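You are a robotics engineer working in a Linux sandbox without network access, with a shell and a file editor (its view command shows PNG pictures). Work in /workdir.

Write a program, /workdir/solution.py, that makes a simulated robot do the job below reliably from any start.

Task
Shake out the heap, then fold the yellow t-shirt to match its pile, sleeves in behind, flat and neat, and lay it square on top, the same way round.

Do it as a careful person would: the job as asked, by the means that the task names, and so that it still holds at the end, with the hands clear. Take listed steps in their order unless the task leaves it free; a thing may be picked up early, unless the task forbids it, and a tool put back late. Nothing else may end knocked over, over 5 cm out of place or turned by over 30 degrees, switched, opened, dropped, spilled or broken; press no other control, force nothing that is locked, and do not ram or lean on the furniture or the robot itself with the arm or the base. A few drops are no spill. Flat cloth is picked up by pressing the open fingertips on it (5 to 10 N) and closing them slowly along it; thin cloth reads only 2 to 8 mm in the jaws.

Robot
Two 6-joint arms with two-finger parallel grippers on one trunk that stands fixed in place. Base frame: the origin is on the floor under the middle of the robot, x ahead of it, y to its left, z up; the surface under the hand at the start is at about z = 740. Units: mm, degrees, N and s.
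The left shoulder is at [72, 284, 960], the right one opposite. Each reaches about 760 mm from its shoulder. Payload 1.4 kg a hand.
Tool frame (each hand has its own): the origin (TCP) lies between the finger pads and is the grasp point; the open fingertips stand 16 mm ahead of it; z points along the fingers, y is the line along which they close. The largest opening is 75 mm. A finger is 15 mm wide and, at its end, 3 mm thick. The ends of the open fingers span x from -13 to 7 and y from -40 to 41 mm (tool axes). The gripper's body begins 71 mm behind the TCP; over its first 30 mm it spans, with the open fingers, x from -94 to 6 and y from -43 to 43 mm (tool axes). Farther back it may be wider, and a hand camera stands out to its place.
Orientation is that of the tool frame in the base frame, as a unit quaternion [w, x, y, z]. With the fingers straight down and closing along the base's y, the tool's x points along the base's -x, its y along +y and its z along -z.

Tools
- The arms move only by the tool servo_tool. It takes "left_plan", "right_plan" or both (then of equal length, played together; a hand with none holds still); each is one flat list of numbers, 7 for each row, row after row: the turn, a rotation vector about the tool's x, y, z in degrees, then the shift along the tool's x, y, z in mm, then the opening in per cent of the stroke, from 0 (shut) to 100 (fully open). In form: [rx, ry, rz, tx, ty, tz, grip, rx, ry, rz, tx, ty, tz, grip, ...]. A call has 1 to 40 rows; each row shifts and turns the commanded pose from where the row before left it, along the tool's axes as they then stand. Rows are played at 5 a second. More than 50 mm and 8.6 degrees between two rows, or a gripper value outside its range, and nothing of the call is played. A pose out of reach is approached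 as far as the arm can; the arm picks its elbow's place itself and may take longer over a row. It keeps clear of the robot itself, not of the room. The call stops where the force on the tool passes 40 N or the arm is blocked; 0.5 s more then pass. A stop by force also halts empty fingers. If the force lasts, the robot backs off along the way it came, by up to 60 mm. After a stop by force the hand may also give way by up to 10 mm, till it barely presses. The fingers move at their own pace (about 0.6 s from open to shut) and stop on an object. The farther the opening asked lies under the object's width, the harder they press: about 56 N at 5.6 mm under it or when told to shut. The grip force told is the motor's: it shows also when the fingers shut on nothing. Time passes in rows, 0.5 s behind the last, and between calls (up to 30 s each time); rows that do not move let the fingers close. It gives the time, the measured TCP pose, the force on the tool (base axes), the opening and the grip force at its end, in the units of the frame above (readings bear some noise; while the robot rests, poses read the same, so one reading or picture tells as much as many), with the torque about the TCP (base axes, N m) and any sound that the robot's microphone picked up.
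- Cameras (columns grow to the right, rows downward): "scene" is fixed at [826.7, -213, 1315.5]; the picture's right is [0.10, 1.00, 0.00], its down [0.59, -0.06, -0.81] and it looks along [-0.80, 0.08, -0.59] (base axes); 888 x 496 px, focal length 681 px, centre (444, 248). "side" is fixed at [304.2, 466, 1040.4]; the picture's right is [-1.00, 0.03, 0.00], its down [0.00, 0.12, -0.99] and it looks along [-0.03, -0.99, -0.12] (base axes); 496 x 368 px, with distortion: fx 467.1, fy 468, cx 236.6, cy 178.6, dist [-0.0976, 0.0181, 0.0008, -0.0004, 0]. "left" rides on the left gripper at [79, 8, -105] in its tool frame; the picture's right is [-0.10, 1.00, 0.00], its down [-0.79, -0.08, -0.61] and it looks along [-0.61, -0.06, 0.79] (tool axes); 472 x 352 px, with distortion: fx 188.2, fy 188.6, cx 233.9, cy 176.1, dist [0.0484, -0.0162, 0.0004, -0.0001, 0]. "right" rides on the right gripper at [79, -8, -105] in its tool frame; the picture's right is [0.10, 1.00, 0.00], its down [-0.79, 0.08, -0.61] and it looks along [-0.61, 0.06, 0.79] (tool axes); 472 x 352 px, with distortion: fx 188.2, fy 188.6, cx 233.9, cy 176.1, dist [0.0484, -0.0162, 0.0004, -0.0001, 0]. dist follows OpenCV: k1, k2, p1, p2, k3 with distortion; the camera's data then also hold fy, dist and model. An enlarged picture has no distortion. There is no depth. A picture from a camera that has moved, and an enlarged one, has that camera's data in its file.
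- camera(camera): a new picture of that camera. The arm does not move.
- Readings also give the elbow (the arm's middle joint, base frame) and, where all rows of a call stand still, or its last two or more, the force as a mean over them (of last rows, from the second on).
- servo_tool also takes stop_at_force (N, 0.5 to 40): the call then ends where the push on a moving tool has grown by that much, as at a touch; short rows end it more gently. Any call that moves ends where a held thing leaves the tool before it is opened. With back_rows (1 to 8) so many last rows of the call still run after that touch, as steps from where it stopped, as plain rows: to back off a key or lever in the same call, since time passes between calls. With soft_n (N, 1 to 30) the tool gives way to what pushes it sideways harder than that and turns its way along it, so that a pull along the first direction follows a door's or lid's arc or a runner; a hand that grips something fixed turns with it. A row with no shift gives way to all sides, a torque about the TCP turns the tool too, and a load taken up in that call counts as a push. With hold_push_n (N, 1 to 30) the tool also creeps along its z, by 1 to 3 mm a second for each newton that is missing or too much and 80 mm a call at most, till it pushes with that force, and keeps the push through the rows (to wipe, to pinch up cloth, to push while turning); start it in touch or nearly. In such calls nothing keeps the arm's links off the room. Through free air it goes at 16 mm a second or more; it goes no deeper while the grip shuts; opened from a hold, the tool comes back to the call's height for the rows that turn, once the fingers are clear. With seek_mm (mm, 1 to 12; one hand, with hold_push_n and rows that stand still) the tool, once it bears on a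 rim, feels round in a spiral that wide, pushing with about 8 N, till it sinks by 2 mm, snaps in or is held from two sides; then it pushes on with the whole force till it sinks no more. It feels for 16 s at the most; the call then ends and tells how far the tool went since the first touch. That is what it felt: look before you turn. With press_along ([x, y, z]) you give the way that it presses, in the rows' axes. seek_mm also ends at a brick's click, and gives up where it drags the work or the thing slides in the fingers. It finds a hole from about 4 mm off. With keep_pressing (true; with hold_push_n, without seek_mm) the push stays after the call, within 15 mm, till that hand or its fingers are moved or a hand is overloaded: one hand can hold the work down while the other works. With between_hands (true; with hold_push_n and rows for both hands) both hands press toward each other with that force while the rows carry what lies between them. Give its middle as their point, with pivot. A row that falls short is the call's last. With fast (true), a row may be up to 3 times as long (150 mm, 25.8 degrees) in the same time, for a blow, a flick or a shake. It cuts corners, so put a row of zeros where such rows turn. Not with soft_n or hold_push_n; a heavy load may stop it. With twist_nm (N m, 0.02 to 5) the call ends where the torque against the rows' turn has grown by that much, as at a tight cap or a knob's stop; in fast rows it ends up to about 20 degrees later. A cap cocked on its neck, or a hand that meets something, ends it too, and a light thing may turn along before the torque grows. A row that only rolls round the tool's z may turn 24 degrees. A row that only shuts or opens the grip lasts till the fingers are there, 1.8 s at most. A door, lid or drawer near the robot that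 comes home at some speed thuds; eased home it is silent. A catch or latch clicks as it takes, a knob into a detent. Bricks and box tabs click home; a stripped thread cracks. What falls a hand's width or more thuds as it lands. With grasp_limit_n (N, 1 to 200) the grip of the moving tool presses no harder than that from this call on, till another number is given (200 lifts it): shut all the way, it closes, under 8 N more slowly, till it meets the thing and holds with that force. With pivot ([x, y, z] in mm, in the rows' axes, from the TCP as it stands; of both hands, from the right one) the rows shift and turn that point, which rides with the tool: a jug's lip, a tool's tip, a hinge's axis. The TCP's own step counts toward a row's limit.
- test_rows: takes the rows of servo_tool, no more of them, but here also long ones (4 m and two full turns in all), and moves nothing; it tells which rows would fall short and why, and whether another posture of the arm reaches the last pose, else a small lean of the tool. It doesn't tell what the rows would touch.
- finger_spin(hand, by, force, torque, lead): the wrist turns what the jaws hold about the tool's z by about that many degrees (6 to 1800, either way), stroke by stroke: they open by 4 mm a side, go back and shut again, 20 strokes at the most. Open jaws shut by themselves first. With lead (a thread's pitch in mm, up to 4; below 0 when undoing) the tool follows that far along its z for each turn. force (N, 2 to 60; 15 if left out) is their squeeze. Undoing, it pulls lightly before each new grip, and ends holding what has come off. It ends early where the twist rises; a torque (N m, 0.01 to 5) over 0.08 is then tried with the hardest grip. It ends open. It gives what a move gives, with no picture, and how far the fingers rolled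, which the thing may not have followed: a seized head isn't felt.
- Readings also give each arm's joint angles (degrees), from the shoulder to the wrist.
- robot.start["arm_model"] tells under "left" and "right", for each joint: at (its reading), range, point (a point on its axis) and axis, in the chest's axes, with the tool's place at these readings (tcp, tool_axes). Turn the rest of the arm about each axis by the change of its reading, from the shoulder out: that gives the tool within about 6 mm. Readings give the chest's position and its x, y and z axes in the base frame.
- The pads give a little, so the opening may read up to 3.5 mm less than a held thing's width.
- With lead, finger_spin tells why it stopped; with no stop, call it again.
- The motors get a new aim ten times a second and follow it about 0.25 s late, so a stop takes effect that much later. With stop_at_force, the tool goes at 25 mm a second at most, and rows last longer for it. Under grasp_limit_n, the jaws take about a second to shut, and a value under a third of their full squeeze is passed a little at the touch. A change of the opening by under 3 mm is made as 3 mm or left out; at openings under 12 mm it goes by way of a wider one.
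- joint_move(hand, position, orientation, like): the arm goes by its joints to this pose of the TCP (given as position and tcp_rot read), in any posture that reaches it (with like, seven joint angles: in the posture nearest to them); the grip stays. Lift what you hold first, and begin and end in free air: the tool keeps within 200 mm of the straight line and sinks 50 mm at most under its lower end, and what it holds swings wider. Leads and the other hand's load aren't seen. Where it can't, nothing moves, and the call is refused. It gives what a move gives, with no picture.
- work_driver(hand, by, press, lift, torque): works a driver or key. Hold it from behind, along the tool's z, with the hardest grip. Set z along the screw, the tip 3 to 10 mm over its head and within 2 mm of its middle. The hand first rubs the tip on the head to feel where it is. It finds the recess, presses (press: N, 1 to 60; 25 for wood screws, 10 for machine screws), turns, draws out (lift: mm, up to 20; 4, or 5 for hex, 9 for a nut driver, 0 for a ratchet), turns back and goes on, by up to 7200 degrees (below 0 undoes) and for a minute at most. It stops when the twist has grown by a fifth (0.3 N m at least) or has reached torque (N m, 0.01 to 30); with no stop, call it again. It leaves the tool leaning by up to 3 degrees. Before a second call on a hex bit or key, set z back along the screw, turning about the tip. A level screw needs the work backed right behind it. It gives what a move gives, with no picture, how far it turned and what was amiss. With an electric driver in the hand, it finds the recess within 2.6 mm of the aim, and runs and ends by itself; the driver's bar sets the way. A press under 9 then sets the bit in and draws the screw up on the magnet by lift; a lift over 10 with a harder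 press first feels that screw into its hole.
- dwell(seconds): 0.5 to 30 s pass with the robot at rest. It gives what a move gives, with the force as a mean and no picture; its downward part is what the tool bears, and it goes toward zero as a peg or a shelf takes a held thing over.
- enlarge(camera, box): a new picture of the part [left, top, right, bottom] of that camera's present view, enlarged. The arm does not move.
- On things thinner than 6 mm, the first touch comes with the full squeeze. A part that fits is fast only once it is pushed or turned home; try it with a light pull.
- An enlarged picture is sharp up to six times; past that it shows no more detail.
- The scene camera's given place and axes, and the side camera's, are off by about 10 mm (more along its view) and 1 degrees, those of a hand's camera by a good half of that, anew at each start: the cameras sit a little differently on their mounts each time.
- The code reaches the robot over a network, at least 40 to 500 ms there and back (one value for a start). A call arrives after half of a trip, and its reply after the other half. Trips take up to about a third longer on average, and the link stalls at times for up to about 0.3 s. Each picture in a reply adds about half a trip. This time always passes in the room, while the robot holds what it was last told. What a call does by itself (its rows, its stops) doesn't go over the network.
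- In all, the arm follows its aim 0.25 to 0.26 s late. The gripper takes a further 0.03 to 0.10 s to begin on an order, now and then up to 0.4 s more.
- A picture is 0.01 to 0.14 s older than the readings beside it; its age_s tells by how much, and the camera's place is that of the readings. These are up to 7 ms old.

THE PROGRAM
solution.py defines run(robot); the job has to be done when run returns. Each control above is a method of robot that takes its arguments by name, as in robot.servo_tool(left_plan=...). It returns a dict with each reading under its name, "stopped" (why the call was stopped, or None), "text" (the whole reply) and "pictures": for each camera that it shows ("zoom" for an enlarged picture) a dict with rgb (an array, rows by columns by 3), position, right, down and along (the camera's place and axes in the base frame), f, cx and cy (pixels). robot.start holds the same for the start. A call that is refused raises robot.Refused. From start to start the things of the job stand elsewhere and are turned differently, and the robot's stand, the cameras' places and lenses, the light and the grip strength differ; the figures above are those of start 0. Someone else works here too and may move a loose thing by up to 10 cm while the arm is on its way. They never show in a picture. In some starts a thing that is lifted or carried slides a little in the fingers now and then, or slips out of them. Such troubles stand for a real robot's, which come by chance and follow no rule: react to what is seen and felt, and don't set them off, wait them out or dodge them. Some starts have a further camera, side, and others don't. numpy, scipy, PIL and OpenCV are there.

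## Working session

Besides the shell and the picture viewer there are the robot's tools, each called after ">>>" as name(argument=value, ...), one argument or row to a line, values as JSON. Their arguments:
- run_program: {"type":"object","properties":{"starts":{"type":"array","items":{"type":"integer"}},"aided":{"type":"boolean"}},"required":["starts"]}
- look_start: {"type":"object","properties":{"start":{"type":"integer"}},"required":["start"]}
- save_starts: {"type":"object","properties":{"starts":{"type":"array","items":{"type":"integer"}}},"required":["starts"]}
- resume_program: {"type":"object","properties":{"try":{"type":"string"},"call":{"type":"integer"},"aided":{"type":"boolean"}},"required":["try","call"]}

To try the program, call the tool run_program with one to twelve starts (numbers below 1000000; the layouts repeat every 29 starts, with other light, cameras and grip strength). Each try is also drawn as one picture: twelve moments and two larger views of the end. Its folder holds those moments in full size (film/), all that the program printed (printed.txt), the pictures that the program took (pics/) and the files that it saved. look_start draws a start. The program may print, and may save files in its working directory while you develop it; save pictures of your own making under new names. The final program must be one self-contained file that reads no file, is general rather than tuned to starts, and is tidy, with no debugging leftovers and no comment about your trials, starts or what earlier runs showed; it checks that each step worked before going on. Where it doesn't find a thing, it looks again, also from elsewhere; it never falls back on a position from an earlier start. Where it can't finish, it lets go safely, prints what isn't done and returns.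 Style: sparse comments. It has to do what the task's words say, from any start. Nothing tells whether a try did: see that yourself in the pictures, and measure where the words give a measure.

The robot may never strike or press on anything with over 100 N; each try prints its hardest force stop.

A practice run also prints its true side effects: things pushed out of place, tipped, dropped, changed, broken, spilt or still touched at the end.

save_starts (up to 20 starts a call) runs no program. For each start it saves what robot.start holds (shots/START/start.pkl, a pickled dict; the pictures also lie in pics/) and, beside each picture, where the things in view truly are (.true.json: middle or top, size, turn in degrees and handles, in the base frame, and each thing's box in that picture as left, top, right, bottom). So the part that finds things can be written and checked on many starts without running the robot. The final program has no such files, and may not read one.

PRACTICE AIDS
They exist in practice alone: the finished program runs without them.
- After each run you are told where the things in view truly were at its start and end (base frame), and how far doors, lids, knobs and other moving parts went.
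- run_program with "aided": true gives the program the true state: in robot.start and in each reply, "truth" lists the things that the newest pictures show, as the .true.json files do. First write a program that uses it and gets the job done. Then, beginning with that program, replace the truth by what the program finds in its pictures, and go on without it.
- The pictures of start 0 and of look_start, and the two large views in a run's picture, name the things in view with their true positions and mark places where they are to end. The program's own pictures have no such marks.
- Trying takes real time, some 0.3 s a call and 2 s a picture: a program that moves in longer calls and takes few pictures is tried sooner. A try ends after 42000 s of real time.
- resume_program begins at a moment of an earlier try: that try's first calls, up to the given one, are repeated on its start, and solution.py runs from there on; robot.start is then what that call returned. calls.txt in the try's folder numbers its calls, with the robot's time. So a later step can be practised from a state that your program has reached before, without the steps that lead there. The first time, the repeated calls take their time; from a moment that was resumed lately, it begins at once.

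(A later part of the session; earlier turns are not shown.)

```bash
cd /workdir/runs; for s in 0 1 2 3 4 5 6 7 8 9 10 21; do echo "--- $s"; grep -h "FAILED\|GAVE\|END\|fit\|!!\|  heap" 056_start$s/log.txt | cut -c1-150; done
```

```text
--- 0
    fit 15.95 91.6 20.0 0.22 False [ 15. 415.] [97. 25.]
    heap 0 180
    heap 98 24.38
    heap 46 -7.73
    fit 12.4 24.82 10.08 0.66 False [-197.  491.] [94. 33.]
    fit 11.75 127.59 12.67 0.78 True [-141.  619.] [ 99. -15.]
    fit 11.55 79.11 6.56 0.66 False [242. 703.] [-94. -33.]
    fit 11.35 92.26 6.97 0.7 False [272. 675.] [-92. -40.]
    fit 11.17 135.15 7.36 0.71 False [241. 638.] [-94. -33.]
GAVE UP the shirt could not be laid out flat
END 311.7 home [465. 643.] pile [465. 643.] 0.0
--- 1
    fit 15.91 88.25 20.0 0.21 True [ 85. 428.] [94. 34.]
    heap 183 -0.95
    fit 8.22 157.54 2.1 0.68 False [-192.  542.] [99. 16.]
    FAILED the fingers did not catch the cloth
    fit 7.93 0.0 1.66 0.68 False [-188.  546.] [99. 16.]
    fit 3.05 182.58 3.14 0.95 False [335. 601.] [-98. -22.]
   !! call 209 right hand out of reach, approached as far as the arm can: row 15 (row 15: the arm would meet the robot's body; short by 36.0 mm and 5.
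    FAILED a pose was out of reach
   !! call 225 right hand out of reach, approached as far as the arm can: row 5 (row 5: joint 4 at its end (1 is at the shoulder); short by 4.0 mm and
GAVE UP the folded shirts are not to be seen
END 411.9 home [482. 612.] pile [292. 486.] -13.421834945678683
--- 2
    fit 16.72 62.07 20.0 0.22 True [120. 564.] [-95. -32.]
    heap 177 -0.02
    fit 8.05 171.43 1.77 0.68 False [-200.  539.] [99. 15.]
    fit 3.17 186.28 3.0 0.97 False [256. 652.] [-97. -22.]
END 389.1 home [367. 608.] pile [391. 618.] -19.762025833129883
--- 3
    fit 15.94 91.24 20.0 0.22 True [ 39. 438.] [93. 36.]
    heap 174 0.59
    fit 8.27 178.21 2.02 0.71 False [-201.  561.] [100.   9.]
    fit 3.1 183.23 1.18 0.94 False [284. 634.] [-97. -23.]
END 406.1 home [508. 550.] pile [576. 570.] -32.29430580139163
--- 4
    fit 16.53 35.04 20.0 0.22 True [201. 406.] [-100.   -2.]
    heap 192 -0.15
    fit 8.01 172.5 1.68 0.68 False [-190.  578.] [100.   4.]
    fit 2.36 214.26 1.77 0.99 False [268. 618.] [-97. -24.]
END 480.9 home [470. 583.] pile [444. 567.] -30.041366577148466
--- 5
    fit 15.93 90.81 20.0 0.22 True [-16. 521.] [94. 35.]
    heap 142 0.2
    fit 8.25 0.0 1.83 0.67 False [-218.  593.] [99. 11.]
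    fit 2.76 189.22 2.4 0.96 False [262. 649.] [-96. -26.]
GAVE UP the folded shirts are not to be seen
END 406.7 home [456. 586.] pile [240. 547.] -64.65382385253908
--- 6
    fit 15.92 87.81 20.0 0.23 False [ 22. 457.] [98. 22.]
    heap 0 180
    heap 59 22.6
    heap 46 -12.01
    fit 12.8 205.84 18.53 0.7 False [137. 664.] [-72. -70.]
    fit 9.79 129.7 7.87 0.82 True [-125.  646.] [ 99. -15.]
    fit 6.89 175.96 6.15 0.93 False [230. 691.] [-90. -44.]
   !! call 220 right hand out of reach, approached as far as the arm can: row 14 (row 14: the arm would meet the robot's body; short by 11.0 mm and 1.
    FAILED a pose was out of reach
   !! call 236 right hand out of reach, approached as far as the arm can: row 5 (row 5: the arm can't take that pose from this posture; short by 8.0 m
   !! call 302 right hand out of reach, approached as far as the arm can: row 8 (row 8: the arm can't take that pose from this posture; short by 4.0 m
END 541.9 home [427. 653.] pile [494. 686.] -7.46196174621582
--- 7
    fit 15.96 84.29 20.0 0.22 False [ 36. 426.] [98. 22.]
    heap 0 180
    heap 84 26.85
    heap 68 -6.95
    fit 14.33 49.29 17.46 0.38 False [ 61. 373.] [-71.  71.]
    fit 8.89 92.33 5.08 0.64 False [-179.  779.] [ 67. -74.]
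    FAILED the arms would come too close
    fit 10.4 66.03 5.23 0.63 False [-176.  778.] [ 67. -75.]
    FAILED the arms would come too close
    fit 10.42 66.46 5.38 0.63 False [-176.  778.] [ 67. -75.]
    FAILED the arms would come too close
    fit 10.42 66.42 5.27 0.63 False [-176.  778.] [ 67. -75.]
    FAILED the arms would come too close
GAVE UP the shirt could not be laid out flat
END 227.6 home [482. 629.] pile [482. 629.] 0.0
--- 8
    fit 16.71 55.54 20.0 0.22 True [234. 530.] [-94. -33.]
    heap 203 0.14
    fit 8.17 27.31 2.21 0.69 False [-97. 500.] [97. 23.]
    fit 5.78 180.11 5.22 0.93 False [283. 681.] [-88. -47.]
    FAILED the arms would come too close
END 483.5 home [505. 524.] pile [514. 563.] -8.280681610107422
--- 9
    fit 15.94 84.35 20.0 0.22 False [ 39. 431.] [97. 23.]
    heap 0 180
    heap 97 31.86
    heap 62 -10.42
    fit 13.66 192.32 17.81 0.68 False [161. 685.] [-75. -66.]
    fit 11.43 88.71 8.09 0.69 False [288. 655.] [-97. -24.]
    fit 9.05 85.5 6.86 0.79 True [284. 628.] [-97. -22.]
    fit 7.65 158.54 6.04 0.87 True [-125.  609.] [100.  -4.]
    fit 10.65 208.76 15.06 0.9 False [234. 684.] [-89. -45.]
GAVE UP the shirt could not be laid out flat
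END 358.3 home [481. 644.] pile [481. 644.] 0.0
--- 10
    fit 15.98 86.37 20.0 0.21 False [-18. 475.] [97. 23.]
    heap 0 180
    heap 112 35.19
    heap 107 -6.03
    fit 15.02 155.43 20.0 0.33 False [ 48. 607.] [-94. -34.]
    heap 0 180
    heap 0 180
    heap 0 180
    fit 13.79 188.25 19.75 0.59 False [110. 657.] [-68. -73.]
    fit 11.77 120.27 14.54 0.74 True [222. 639.] [-95. -30.]
    fit 9.29 178.82 13.09 0.79 False [169. 750.] [-85. -53.]
    fit 11.12 176.84 14.23 0.76 False [205. 724.] [-84. -55.]
GAVE UP the shirt could not be laid out flat
END 364.6 home [392. 588.] pile [436. 587.] -5.027442932128906
--- 21
    fit 15.95 89.19 20.0 0.22 False [-69. 474.] [97. 24.]
    heap 0 180
    heap 130 34.33
    heap 107 -3.49
    fit 15.28 75.11 20.0 0.33 False [-92. 442.] [94. 33.]
    heap 0 180
    heap 0 180
    heap 0 180
    fit 14.01 210.57 18.69 0.67 False [134. 671.] [-74. -67.]
    fit 8.73 124.96 7.33 0.82 True [-141.  626.] [ 98. -18.]
    fit 6.36 132.51 5.21 0.85 False [253. 658.] [-99. -14.]
    fit 8.25 104.56 8.18 0.82 False [291. 616.] [-98. -20.]
GAVE UP the shirt could not be laid out flat
END 340.4 home [335. 653.] pile [434. 667.] -2.940105438232422
```

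```bash
cd /workdir/dev; cat tp.py; cat mo.py; for s in 0 6 7 9 10 21 3; do ls ../runs/056_start$s | grep shirt | head -8 | tr '\n' ' '; echo; done
```

```text
from ld import *
# tp.py 'glob,glob' cols height [half] [scale]: top views centred on the true pile or shirt
fs=[f for p in sys.argv[1].split(',') for f in sorted(glob.glob('/workdir/runs/'+p+'*.pkl'))]
ims=[]; h=int(sys.argv[4]) if len(sys.argv)>4 else 170; s=float(sys.argv[5]) if len(sys.argv)>5 else 1
for f in fs:
    d=load(f); t=d['truth'].get('yellow t-shirt')
    c=uv(t['centre']).round()
    im,pt=tmosaic(d['views'],int(c[0]-h),int(c[0]+h),int(c[1]-h),int(c[1]+h),s,740+float(sys.argv[3]))
    if d['pile']:
        k=toward(d['pile']['yaw']+90); P=np.array(d['pile']['centre'][:2])
        cv2.polylines(im,[np.array([pt(P+k*a*99.5+left_of(k)*b*90) for a,b in((1,1),(1,-1),(-1,-1),(-1,1))])],True,(0,0,255))
    cv2.polylines(im,[np.array([pt(p) for p in t['corners']])],True,(255,0,0))
    for k,c in enumerate(t['own_corners']+[t['neck']]): cv2.circle(im,pt(c),3,[(255,0,0),(255,0,0),(0,0,255),(0,0,255),(255,0,255)][k],-1)
    cv2.putText(im,f.split('runs/')[-1][:-4],(3,14),0,.5,(255,0,0),1)
    cv2.putText(im,'%s top %s'%(t['lies_open'],t['top_z']),(3,30),0,.45,(255,255,255),1)
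    ims.append(im)
sheet(ims,int(sys.argv[2]),'a')
from ld import *
# mo.py 'glob,glob' cols scale [u0 u1 v0 v1]
fs=[f for p in sys.argv[1].split(',') for f in sorted(glob.glob('/workdir/runs/'+p+'*.pkl'))]
kw=dict(zip(('u0','u1','v0','v1'),map(int,sys.argv[4:])))
sheet([drawn(f,s=float(sys.argv[3]),**kw) for f in fs],int(sys.argv[2]),'a')
v053_shirt.pkl v062_shirt.pkl v071_shirt.pkl v097_shirt.pkl v120_shirt.pkl v144_shirt.pkl v156_shirt.pkl v179_shirt.pkl 
v053_shirt.pkl v062_shirt.pkl v071_shirt.pkl v096_shirt.pkl v119_shirt.pkl v144_shirt.pkl v160_shirt.pkl v174_shirt.pkl 
v053_shirt.pkl v062_shirt.pkl v071_shirt.pkl v099_shirt.pkl v132_shirt.pkl v142_shirt.pkl v152_shirt.pkl v162_shirt.pkl 
v053_shirt.pkl v062_shirt.pkl v071_shirt.pkl v097_shirt.pkl v120_shirt.pkl v144_shirt.pkl v168_shirt.pkl v192_shirt.pkl 
v063_shirt.pkl v072_shirt.pkl v081_shirt.pkl v108_shirt.pkl v117_shirt.pkl v126_shirt.pkl v135_shirt.pkl v157_shirt.pkl 
v064_shirt.pkl v073_shirt.pkl v082_shirt.pkl v107_shirt.pkl v116_shirt.pkl v125_shirt.pkl v134_shirt.pkl v156_shirt.pkl 
v053_shirt.pkl v084_shirt.pkl v107_shirt.pkl v122_shirt.pkl v136_shirt.pkl v148_shirt.pkl v162_shirt.pkl v176_shirt.pkl 
```

```bash
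cd /workdir/dev; python3 tp.py '056_start[134]/v053,056_start2/v06?_sh,056_start0/v053,056_start0/v062,056_start[0679]/v071,056_start10/v081,056_start21/v082' 6 20 160 0.95 && echo ok
```

```text
ok
```

View /workdir/v/a.jpg

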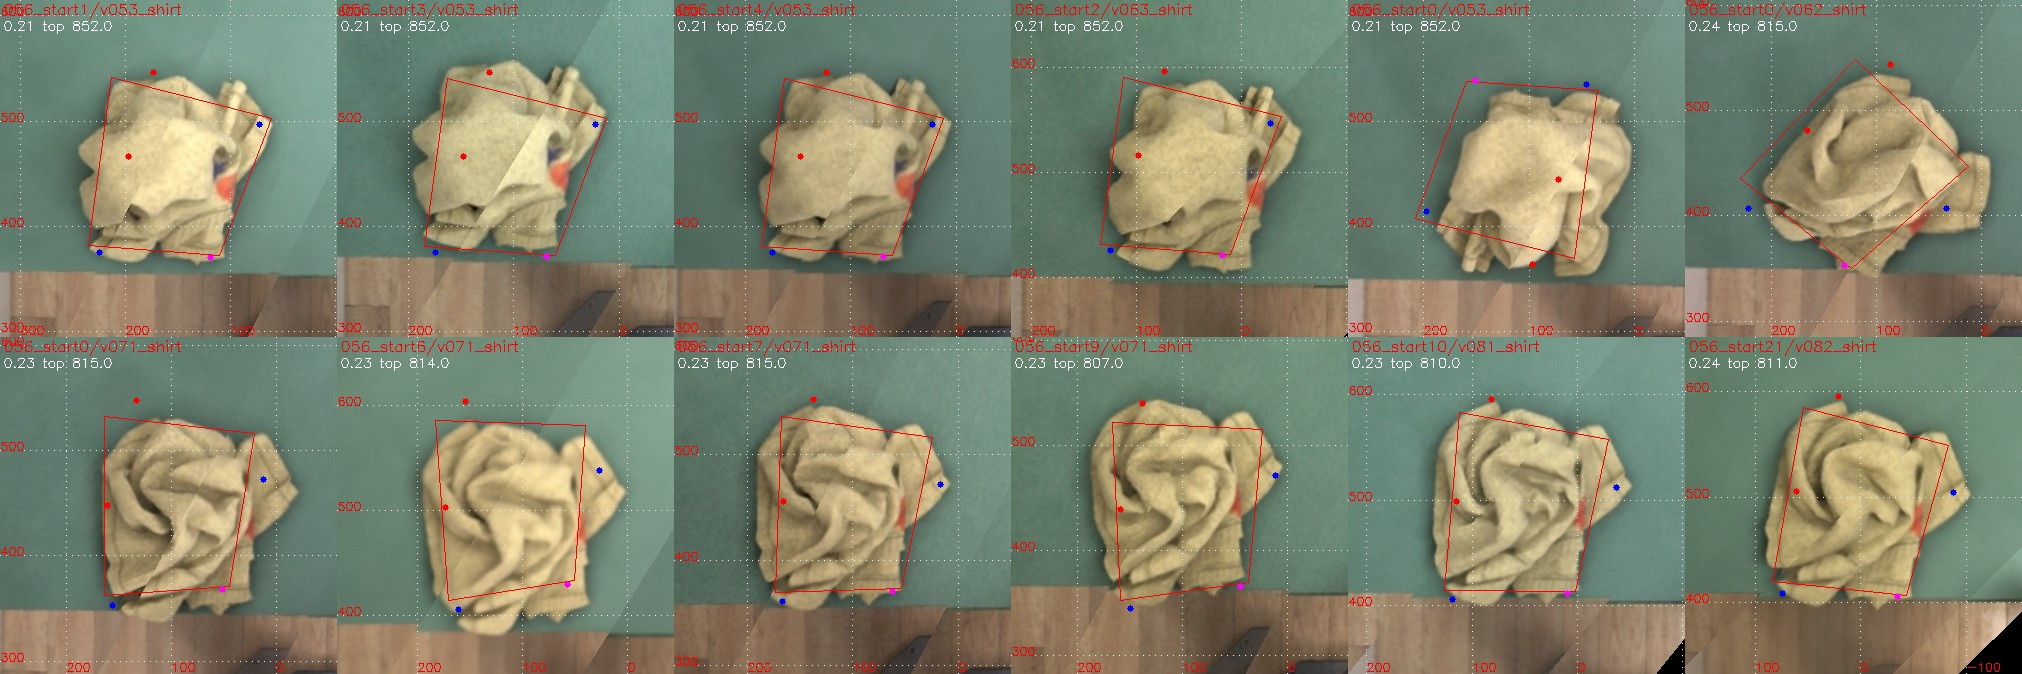

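```bash
cd /workdir/dev; python3 tp.py '056_start3/v084,056_start0/v097,056_start6/v096,056_start7/v099,056_start9/v097,056_start10/v108,056_start21/v107,056_start0/v120,056_start6/v119,056_start0/v144,056_start6/v144,056_start0/v156,056_start0/v179,056_start9/v120,056_start9/v144' 5 6 290 1.45 && echo ok; cd ../runs; for s in 3 4 0 6 7 9 10 21; do echo "--- $s"; awk '/hung/{exit} /pinched|stretch/' 056_start$s/log.txt | cut -c1-120 | awk '/stretch/{s=$0;next}{print}END{print s}'; done
```

```text
ok
--- 3
pinched  #59 t=85.6 l uv [167. 395. 757.] err [2. 1. 3.] F [0. 0. 0.] open 0.0 st [22.  0.  0.]
pinched  #59 t=85.6 r uv [ 47. 522. 746.] err [-6. -1. -6.] F [ 0.  0. -0.] open 2.6 st [ 0. -0. -8.]
pinched  #64 t=91.2 l uv [164. 405. 760.] err [1. 4. 5.] F [ 1. -1.  1.] open 4.1 st [22.  0. -1.]
    stretch 464.64 429.53
--- 4
pinched  #59 t=95.5 l uv [158. 380. 755.] err [ 3. -2.  0.] F [ 0. -3. -1.] open 2.5 st [20.  0.  0.]
pinched  #59 t=95.5 r uv [ 36. 510. 747.] err [-4.  2. -5.] F [1. 1. 0.] open 2.2 st [-0. -0. -8.]
    stretch 478.09 444.09
--- 0
pinched  #78 t=140.3 l uv [135. 375. 756.] err [ 2. -1.  2.] F [ 0. -2.  0.] open 2.1 st [17. -0. -0.]
pinched  #78 t=140.3 r uv [  8. 489. 747.] err [-4. -2. -6.] F [ 0.  1. -0.] open 2.4 st [-0. -0. -8.]
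    stretch 420.63 391.97
--- 6
pinched  #77 t=151.4 l uv [150. 435. 757.] err [ 2. -0.  2.] F [ 1. -3.  0.] open 2.5 st [28. -0. -0.]
pinched  #77 t=151.4 r uv [ 33. 543. 747.] err [-5. -2. -6.] F [-1.  1. -2.] open 2.8 st [ -0.   0. -11.]
    stretch 409.43 377.32
--- 7
pinched  #77 t=125.6 l uv [159. 387. 755.] err [2. 1. 1.] F [ 1. -3.  0.] open 1.9 st [19. -0. -0.]
pinched  #77 t=125.6 r uv [ 36. 502. 747.] err [-5. -3. -5.] F [ 0. -0.  0.] open 2.3 st [ 0.  0. -7.]
    stretch 419.06 395.3
--- 9
pinched  #77 t=138.8 l uv [154. 386. 758.] err [ 2. -1.  3.] F [ 0. -3.  0.] open 2.0 st [20. -0. -0.]
pinched  #77 t=138.8 r uv [ 39. 506. 748.] err [-2.  1. -4.] F [ 1.  1. -1.] open 2.3 st [ 0. -0. -7.]
    stretch 415.96 393.2
--- 10
pinched  #87 t=148.4 l uv [114. 434. 758.] err [6. 1. 2.] F [ 0. -3. -0.] open 2.4 st [32. -0. -0.]
pinched  #87 t=148.4 r uv [-19. 546. 748.] err [-4.  0. -4.] F [-0.  1. -1.] open 2.4 st [  0.  -0. -19.]
    stretch 423.67 386.56
--- 21
pinched  #88 t=131.3 l uv [ 64. 434. 757.] err [4. 0. 1.] F [-0.  1. -1.] open 2.0 st [33.  0.  0.]
pinched  #88 t=131.3 r uv [-74. 534. 749.] err [-4. -1. -3.] F [ 1.  2. -2.] open 2.4 st [ -0.  -0. -28.]
    stretch 420.46 392.61
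```

View /workdir/v/a.jpg

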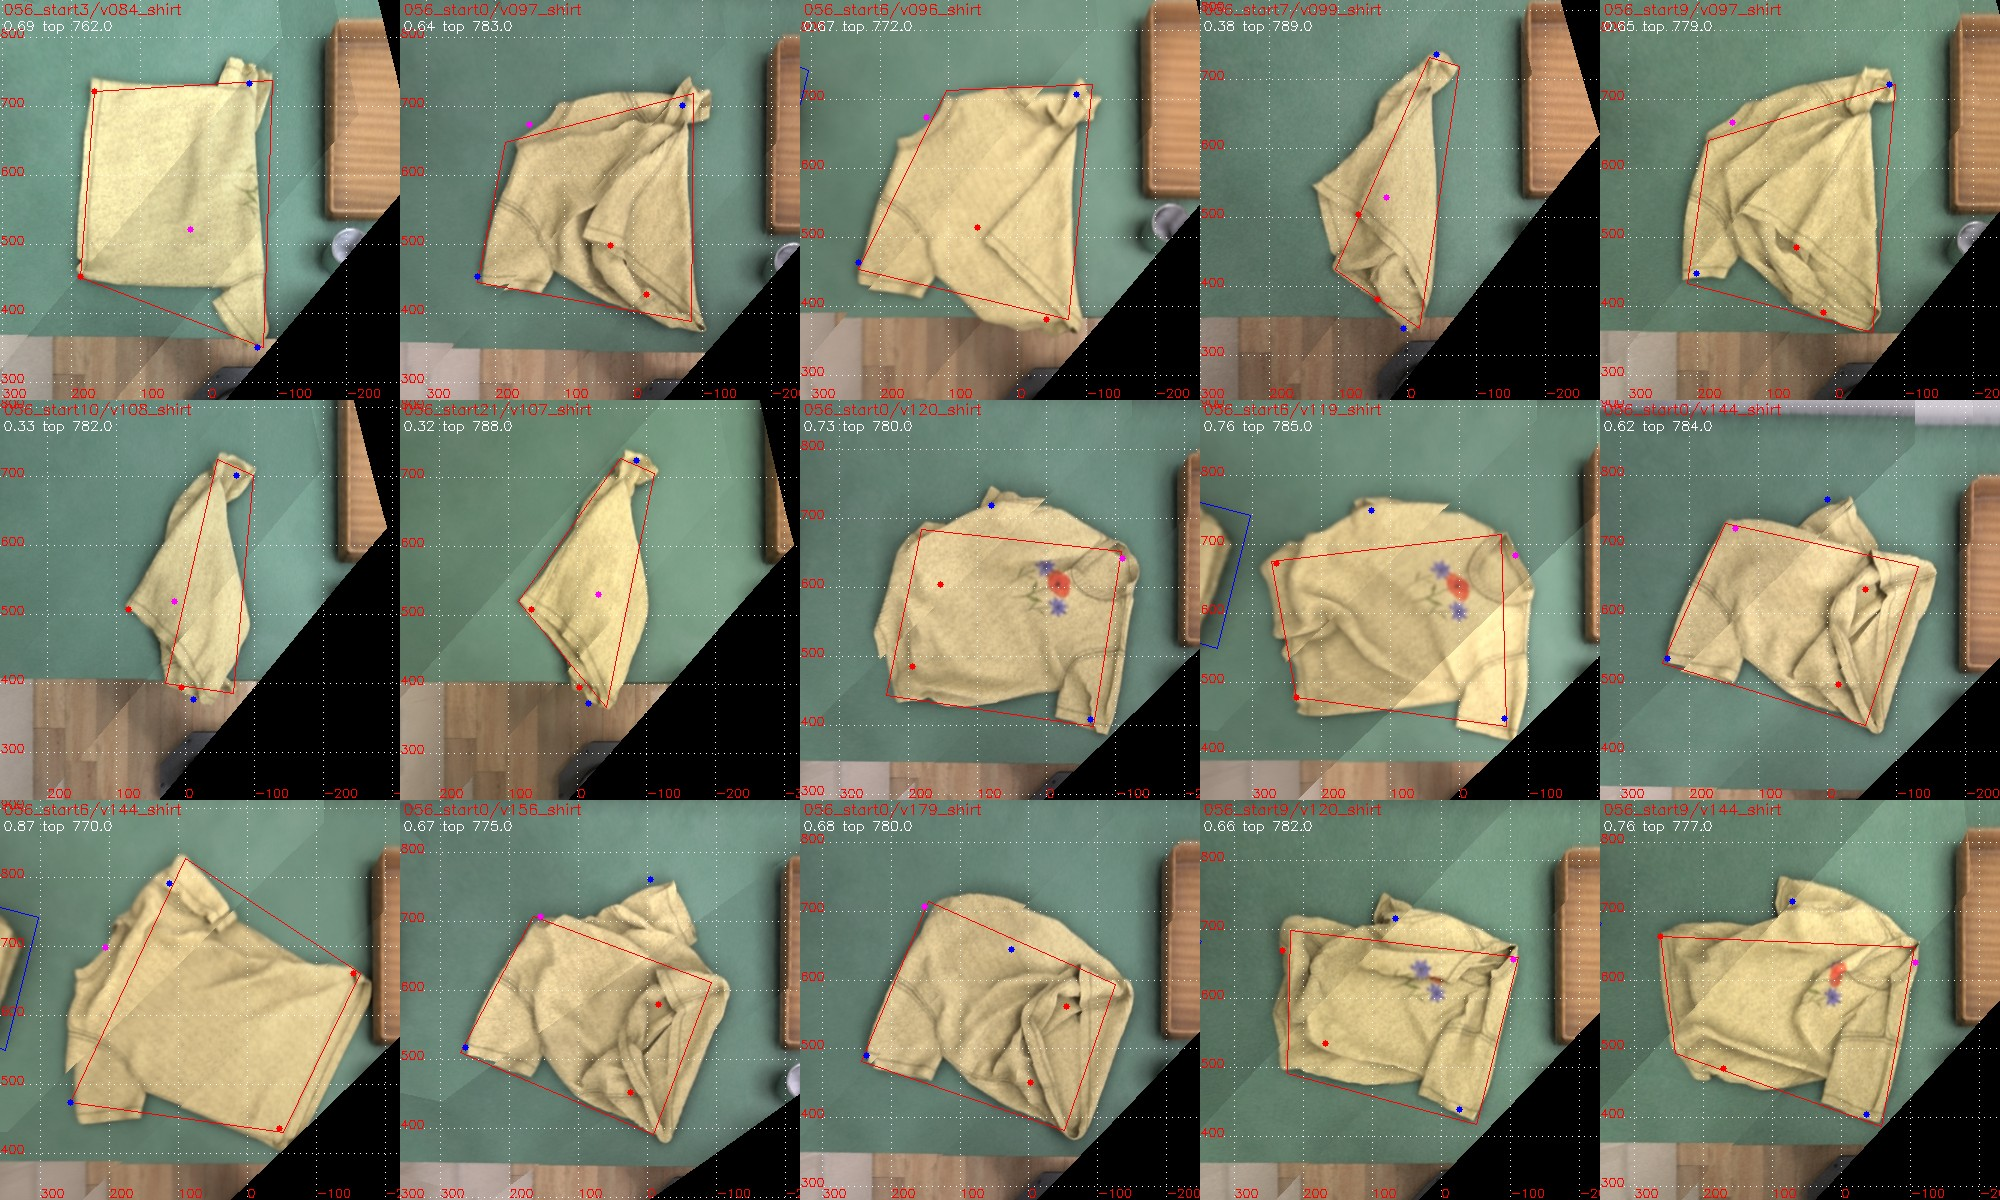

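```bash
cd /workdir/dev; for s in 1 2 3 4 5 8; do echo "$s: $(ls ../runs/056_start$s | grep '^v' | sed 's/.pkl//;s/^v//;s/_shirt/s/;s/_find/f/' | tr '\n' ' ')"; done; cat > stage.py <<'EOF'
# stage.py 'TRYGLOB' marker offset [kind]: names of the view files that many looks before (<=0) or after (>0) the first log line with the marker
import sys,glob,re
out=[]
for d in sorted(glob.glob('/workdir/runs/'+sys.argv[1]),key=lambda d:int(d.split('start')[1])):
    L=open(d+'/log.txt').read().split('\n')
    for spec in sys.argv[2:]:
        mark,off=spec.rsplit(':',1); off=int(off)
        ks=[i for i,l in enumerate(L) if re.search(mark,l)]
        if not ks: continue
        vs=[(i,re.match(r'== (\w+) #(\d+)',l)) for i,l in enumerate(L) if l.startswith('== ')]
        c=[m for i,m in vs if i>ks[0]][off-1:off] if off>0 else [m for i,m in vs if i<ks[0]][::-1][-off:1-off]
        out+=['%s/v%03d'%(d.split('/')[-1],int(m.group(2))) for m in c]
print(','.join(out))
EOF
python3 tp.py $(python3 stage.py '056_start[123458]' ' side :0' ' half :0' ' half :1') 6 6 235 1.42 && echo ok
```

```text
1: 043_cal 047f 053s 078s 105s 128s 144s 158s 170s 184s 198s 220s 224f 229f 238f 250f 254f 258f 262f 
2: 043_cal 047f 057f 063s 088s 111s 127s 141s 153s 167s 181s 197s 201f 205f 214f 227f 236f 240f 254f 267f 271f 
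3: 043_cal 047f 053s 084s 107s 122s 136s 148s 162s 176s 199s 203f 207f 216f 229f 238f 247f 251f 265f 276f 289f 293f 304f 
4: 043_cal 047f 053s 079s 101s 117s 131s 143s 157s 171s 187s 191f 195f 204f 214f 226f 235f 239f 248f 252f 266f 279f 290f 294f 304f 314f 323f 
5: 043_cal 047f 053s 079s 101s 113s 128s 142s 154s 168s 182s 196s 217s 221f 225f 234f 246f 255f 259f 273f 277f 281f 285f 
8: 043_cal 047f 053s 092s 115s 131s 145s 157s 171s 185s 201s 224s 228f 232f 241f 254f 263f 267f 281f 294f 305f 315f 325f 
ok
```

View /workdir/v/a.jpg

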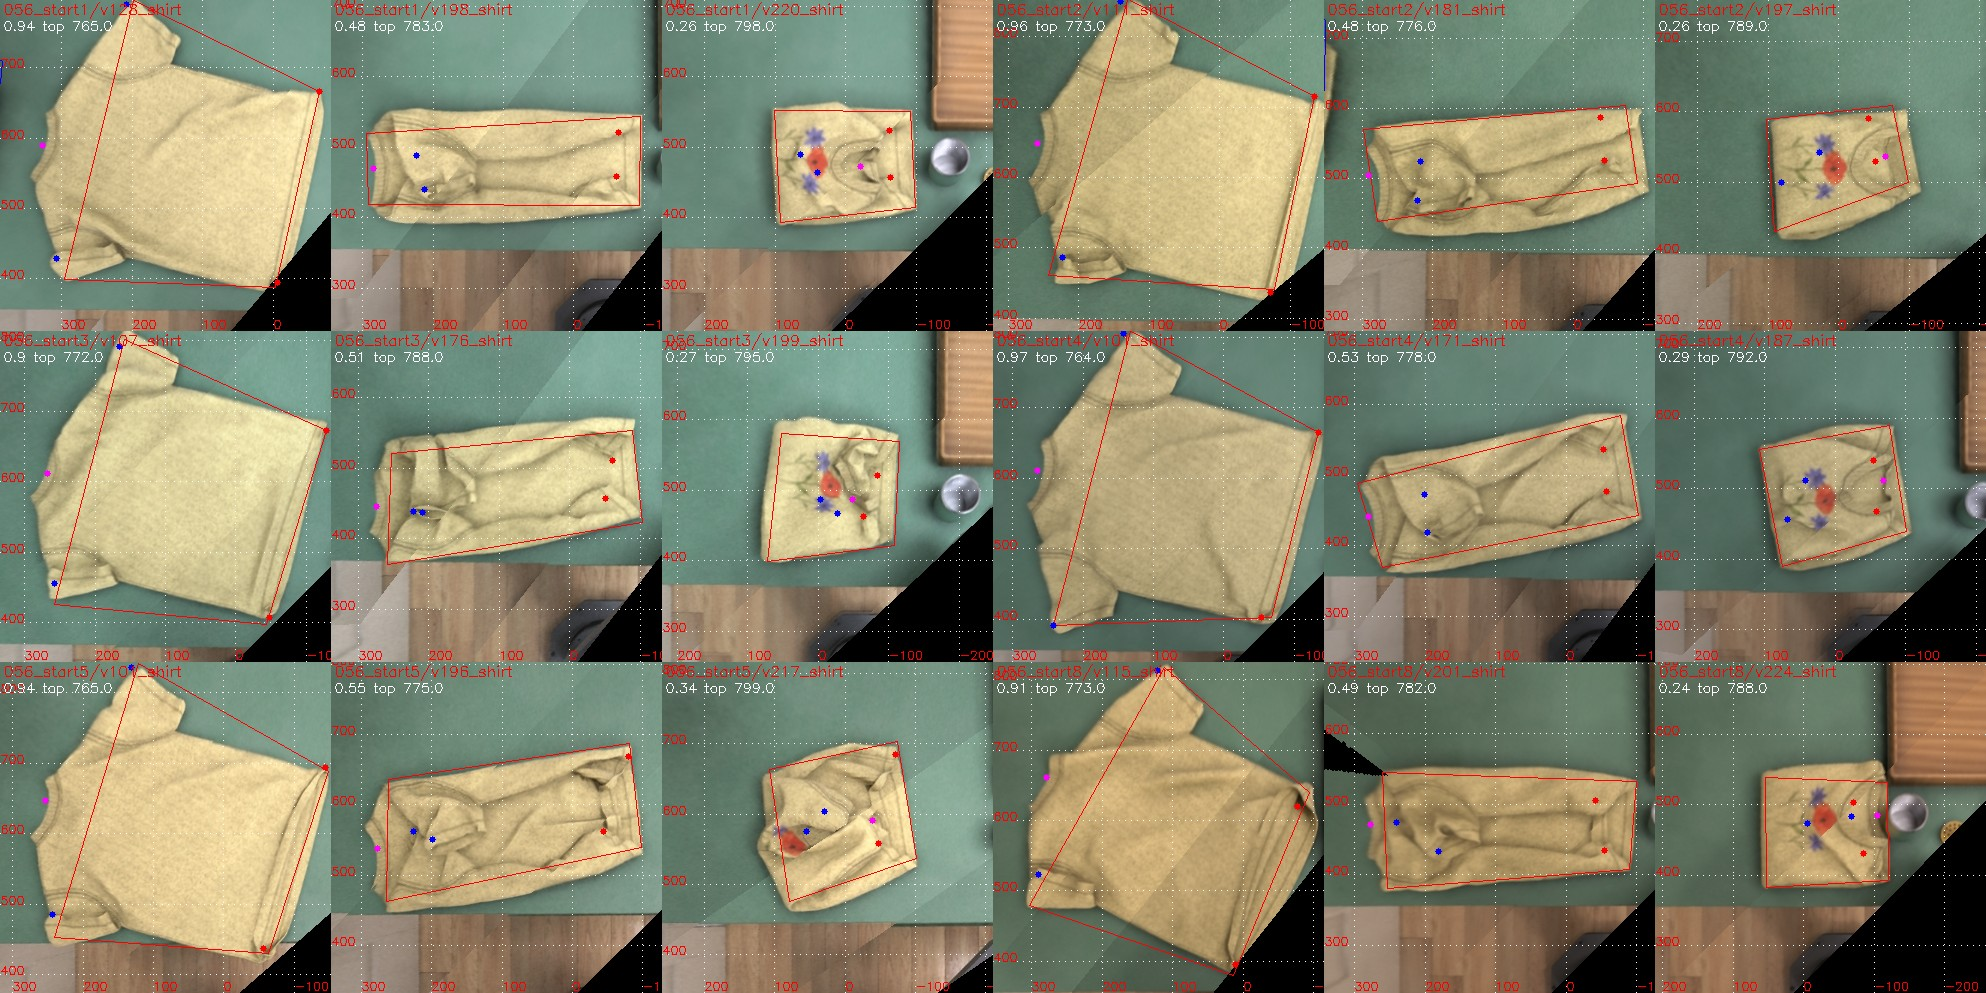

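```bash
cd /workdir/dev; for s in 2 4; do awk '/ half /{f=1} f' ../runs/056_start$s/log.txt | grep -v "pushing\|aim\|closed" | cut -c1-140; echo; done; python3 tp.py '056_start2/v240,056_start2/v254,056_start2/v271,056_start3/v251,056_start3/v265,056_start3/v276,056_start4/v252,056_start4/v266,056_start4/v279,056_start4/v290,056_start4/v304,056_start4/v323,056_start8/v267,056_start8/v281,056_start8/v294,056_start8/v305,056_start8/v315,056_start8/v325' 6 45 170 1.03
```

```text
    half 377.99 [-6.] [-338.   28.]
folded   #187 t=274.7 r uv [-76. 520. 761.] err [ 0. -2.  1.] F [ 1. -1.  1.] open 2.0 st [21. 52. 25.]
== shirt #197 t=283 real 1226 top 789.0 open 0.26
== find #201 t=287 real 1228 top 789.0 open 0.26 (442, 620, 94) (444, 626, 91)
    box [ -9. 512.] theta 176 [174. 196.] fill 0.89
== find #205 t=291 real 1232 top 789.0 open 0.26 (444, 626, 91) (442, 620, 94)
    box [431. 615.] theta 91 [168. 194.] fill 0.94
on pile  #207 t=296.1 r uv [431. 612. 775.] err [19.  8. 54.] F [-1. -1.  6.] open 0.0 st [58. -0. 90.]
drawn    #209 t=300.2 r uv [276. 502. 773.] err [24. 17. 52.] F [3. 1. 4.] open 0.0 st [58. -0. 90.]
== find #214 t=306 real 1247 top 789.0 open 0.26 (293, 521, 89) (291, 515, 92)
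    box [274. 511.] theta 90 [168. 190.] fill 0.95
    push [  1  54 165] [367. 628.] 176.1
pushed   #222 t=319.5 r uv [418. 531. 754.] err [ 2. -5.  6.] F [-2. -1.  0.] open 0.0 st [ 53.  -6. -90.]
== find #227 t=325 real 1265 top 789.0 open 0.26 (387, 636, 168) (394, 636, 171)
    box [383. 628.] theta 172 [171. 179.] fill 0.95
on pile  #229 t=330.3 r uv [383. 627. 775.] err [19. 10. 52.] F [-1. -0.  6.] open 0.0 st [58. -0. 90.]
drawn    #231 t=334.7 r uv [230. 496. 779.] err [25. 21. 57.] F [3. 2. 7.] open 0.0 st [58. -0. 90.]
== find #236 t=340 real 1281 top 789.0 open 0.26 (235, 511, 166) (243, 512, 170)
    box [222. 500.] theta 166 [170. 182.] fill 0.95
== find #240 t=345 real 1285 top 789.0 open 0.26 (235, 511, 166) (243, 512, 170)
    box [ -9. 511.] theta 177 [172. 197.] fill 0.89
pressed  #244 t=350.7 l uv [ 76. 446. 752.] err [-8. 20. 29.] F [0. 0. 5.] open 38.0 st [ 39.  12. -27.]
pressed  #244 t=350.7 r uv [ 84. 576. 748.] err [ 3.  2. 18.] F [0. 1. 4.] open 33.2 st [-13.   6.  45.]
pinched  #246 t=353.7 l uv [ 65. 444. 764.] err [1. 2. 4.] F [ 0. -2.  1.] open 4.8 st [ 39.  12. -27.]
pinched  #246 t=353.7 r uv [ 69. 568. 754.] err [ 1. -6. -3.] F [0. 0. 0.] open 3.6 st [-13.   5.  45.]
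    held at [-71. -75.] [ 62. -77.]
laid     #247 t=358.4 l uv [280. 419. 805.] err [-4.  4. 10.] F [-0.  0.  0.] open 4.8 st [ 54.  -0. -22.]
laid     #247 t=358.4 r uv [311. 545. 804.] err [-3.  1.  8.] F [-4. -3.  1.] open 3.6 st [17. 17. 54.]
== find #254 t=366 real 1505 top 823.0 open 0.26 (269, 506, 165) (243, 512, 170)
    box [227. 504.] theta 170 [175. 219.] fill 0.94
    push [  1 -45 180] [365. 597.] 91.86
pushed   #262 t=379.2 r uv [279. 645. 760.] err [ 2.  3. 14.] F [-3. -1.  3.] open 0.0 st [ 47.  10. -90.]
== find #267 t=385 real 1623 top 823.0 open 0.26 (395, 605, 101) (370, 623, 111)
== find #271 t=389 real 1626 top 823.0 open 0.26 (395, 605, 101) (370, 623, 111)
    box [391. 618.] theta 115 [214. 225.] fill 0.87
END 389.1 home [367. 608.] pile [391. 618.] -19.762025833129883

    half 381.05 [-1.] [-328.   67.]
folded   #177 t=264.4 r uv [-79. 504. 762.] err [-0. -2.  2.] F [ 1. -1.  0.] open 2.2 st [12. 54. 13.]
== shirt #187 t=273 real 1187 top 792.0 open 0.29
== find #191 t=277 real 1190 top 792.0 open 0.29 (477, 581, 60) (479, 590, 57)
    box [ -1. 490.] theta 170 [187. 188.] fill 0.96
== find #195 t=282 real 1193 top 792.0 open 0.29 (479, 590, 57) (477, 581, 60)
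    box [470. 584.] theta 57 [162. 194.] fill 0.95
on pile  #197 t=286.7 r uv [462. 581. 775.] err [21. 12. 54.] F [-2. -1.  5.] open 0.0 st [58. -0. 90.]
drawn    #199 t=291.5 r uv [272. 458. 773.] err [26. 21. 52.] F [2. 0. 5.] open 0.0 st [58. -0. 90.]
== find #204 t=298 real 1211 top 792.0 open 0.29 (292, 472, 56) (288, 462, 58)
    box [282. 466.] theta 55 [166. 192.] fill 0.95
    push [ 0 54 75] [290. 539.] 94.58
pushed   #209 t=307.3 r uv [354. 436. 754.] err [-1. -2.  2.] F [-1. -1. -0.] open 0.0 st [ 43. -20. -90.]
== find #214 t=313 real 1224 top 792.0 open 0.29 (289, 538, 89) (294, 533, 92)
    box [285. 532.] theta 90 [163. 188.] fill 0.92
    push [  1  54 150] [379. 635.] 168.28
pushed   #221 t=326.7 r uv [415. 532. 757.] err [ 2. -2.  4.] F [-0. -2.  1.] open 0.0 st [ 52.  -6. -90.]
== find #226 t=333 real 1241 top 792.0 open 0.29 (383, 634, 163) (391, 636, 163)
    box [381. 629.] theta 163 [165. 179.] fill 0.97
on pile  #228 t=338.3 r uv [382. 630. 777.] err [20. 14. 53.] F [0. 1. 3.] open 0.0 st [58. -0. 90.]
drawn    #230 t=343.0 r uv [235. 455. 773.] err [26. 18. 49.] F [1. 0. 6.] open 0.0 st [58. -0. 90.]
== find #235 t=349 real 1257 top 792.0 open 0.29 (222, 526, 189) (256, 536, 176)
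    box [231. 524.] theta 187 [164. 199.] fill 0.94
== find #239 t=354 real 1261 top 792.0 open 0.29 (222, 526, 189) (256, 536, 176)
    box [231. 524.] theta 188 [167. 200.] fill 0.94
on pile  #241 t=358.8 r uv [235. 528. 775.] err [18. 13. 41.] F [-1. -0.  7.] open 0.0 st [58. -0. 90.]
drawn    #243 t=361.6 r uv [240. 456. 778.] err [20. 24. 44.] F [0. 1. 6.] open 0.0 st [58. -0. 90.]
== find #248 t=368 real 1273 top 792.0 open 0.29 (234, 462, 183) (264, 468, 171)
    box [241. 459.] theta 182 [169. 197.] fill 0.94
== find #252 t=373 real 1277 top 792.0 open 0.29 (234, 462, 183) (264, 468, 171)
    box [ -1. 489.] theta 170 [188. 188.] fill 0.96
pressed  #256 t=378.7 l uv [ 70. 406. 751.] err [-5. 11. 27.] F [ 0. -3.  8.] open 39.2 st [ 33.   5. -23.]
pressed  #256 t=378.7 r uv [ 94. 546. 747.] err [ 2.  4. 15.] F [0. 1. 5.] open 38.9 st [-14.   7.  41.]
pinched  #258 t=382.0 l uv [ 55. 411. 766.] err [1. 3. 7.] F [ 2. -2. -0.] open 7.6 st [ 33.   5. -23.]
pinched  #258 t=382.0 r uv [ 79. 540. 753.] err [ 3. -3. -5.] F [1. 1. 1.] open 5.4 st [-14.   7.  41.]
    held at [-74. -69.] [ 69. -71.]
laid     #259 t=387.2 l uv [316. 394. 802.] err [-3.  4.  7.] F [-1. -2.  2.] open 7.6 st [46.  0. 14.]
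laid     #259 t=387.2 r uv [309. 533. 799.] err [-4.  1.  4.] F [-0.  1.  0.] open 5.0 st [13. 14. 73.]
== find #266 t=395 real 1510 top 820.0 open 0.3 (234, 462, 183) (264, 468, 171)
    box [246. 464.] theta 182 [191. 204.] fill 0.96
    push [  1 -45 165] [346. 582.] 110.74
pushed   #274 t=409.5 r uv [248. 594. 761.] err [3. 2. 9.] F [ 1. -1.  0.] open 0.0 st [ 41.   8. -90.]
== find #279 t=416 real 1630 top 820.0 open 0.3 (312, 527, 119) (347, 581, 105)
    box [354. 574.] theta 110 [213. 206.] fill 0.90
    push [  1 -36 105] [457. 567.] 73.7
pushed   #285 t=426.7 r uv [384. 631. 760.] err [ 2.  7. 13.] F [-2. -1.  2.] open 0.0 st [54.  4. 90.]
== find #290 t=433 real 1731 top 825.0 open 0.3 (350, 542, 101) (458, 573, 61)
    box [411. 546.] theta 115 [275. 212.] fill 0.80
== find #294 t=437 real 1735 top 825.0 open 0.3 (350, 542, 101) (458, 573, 61)
    box [412. 546.] theta 116 [273. 215.] fill 0.80
    push [  1 -54  45] [456. 550.] 92.88
pushed   #299 t=445.9 r uv [367. 600. 760.] err [ 4.  3. 13.] F [-2. -0.  2.] open 0.0 st [51.  5. 90.]
== find #304 t=452 real 1793 top 825.0 open 0.3 (366, 553, 97) (476, 575, 58)
    box [423. 548.] theta 114 [283. 211.] fill 0.79
    push [  1 -54  45] [467. 551.] 90.07
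pushed   #309 t=461.1 r uv [380. 605. 760.] err [ 3.  3. 13.] F [-3. -1.  2.] open 0.0 st [53.  4. 90.]
== find #314 t=467 real 1836 top 825.0 open 0.3 (380, 562, 95) (492, 577, 55)
    box [437. 567.] theta 89 [291. 208.] fill 0.79
    push [  1 -54  30] [466. 558.] 73.01
pushed   #318 t=475.0 r uv [398. 639. 760.] err [ 2.  5. 13.] F [-3. -1.  2.] open 0.0 st [56.  2. 90.]
== find #323 t=481 real 1866 top 825.0 open 0.3 (388, 565, 91) (501, 574, 53)
    box [444. 567.] theta 87 [289. 208.] fill 0.79
END 480.9 home [470. 583.] pile [444. 567.] -30.041366577148466
```

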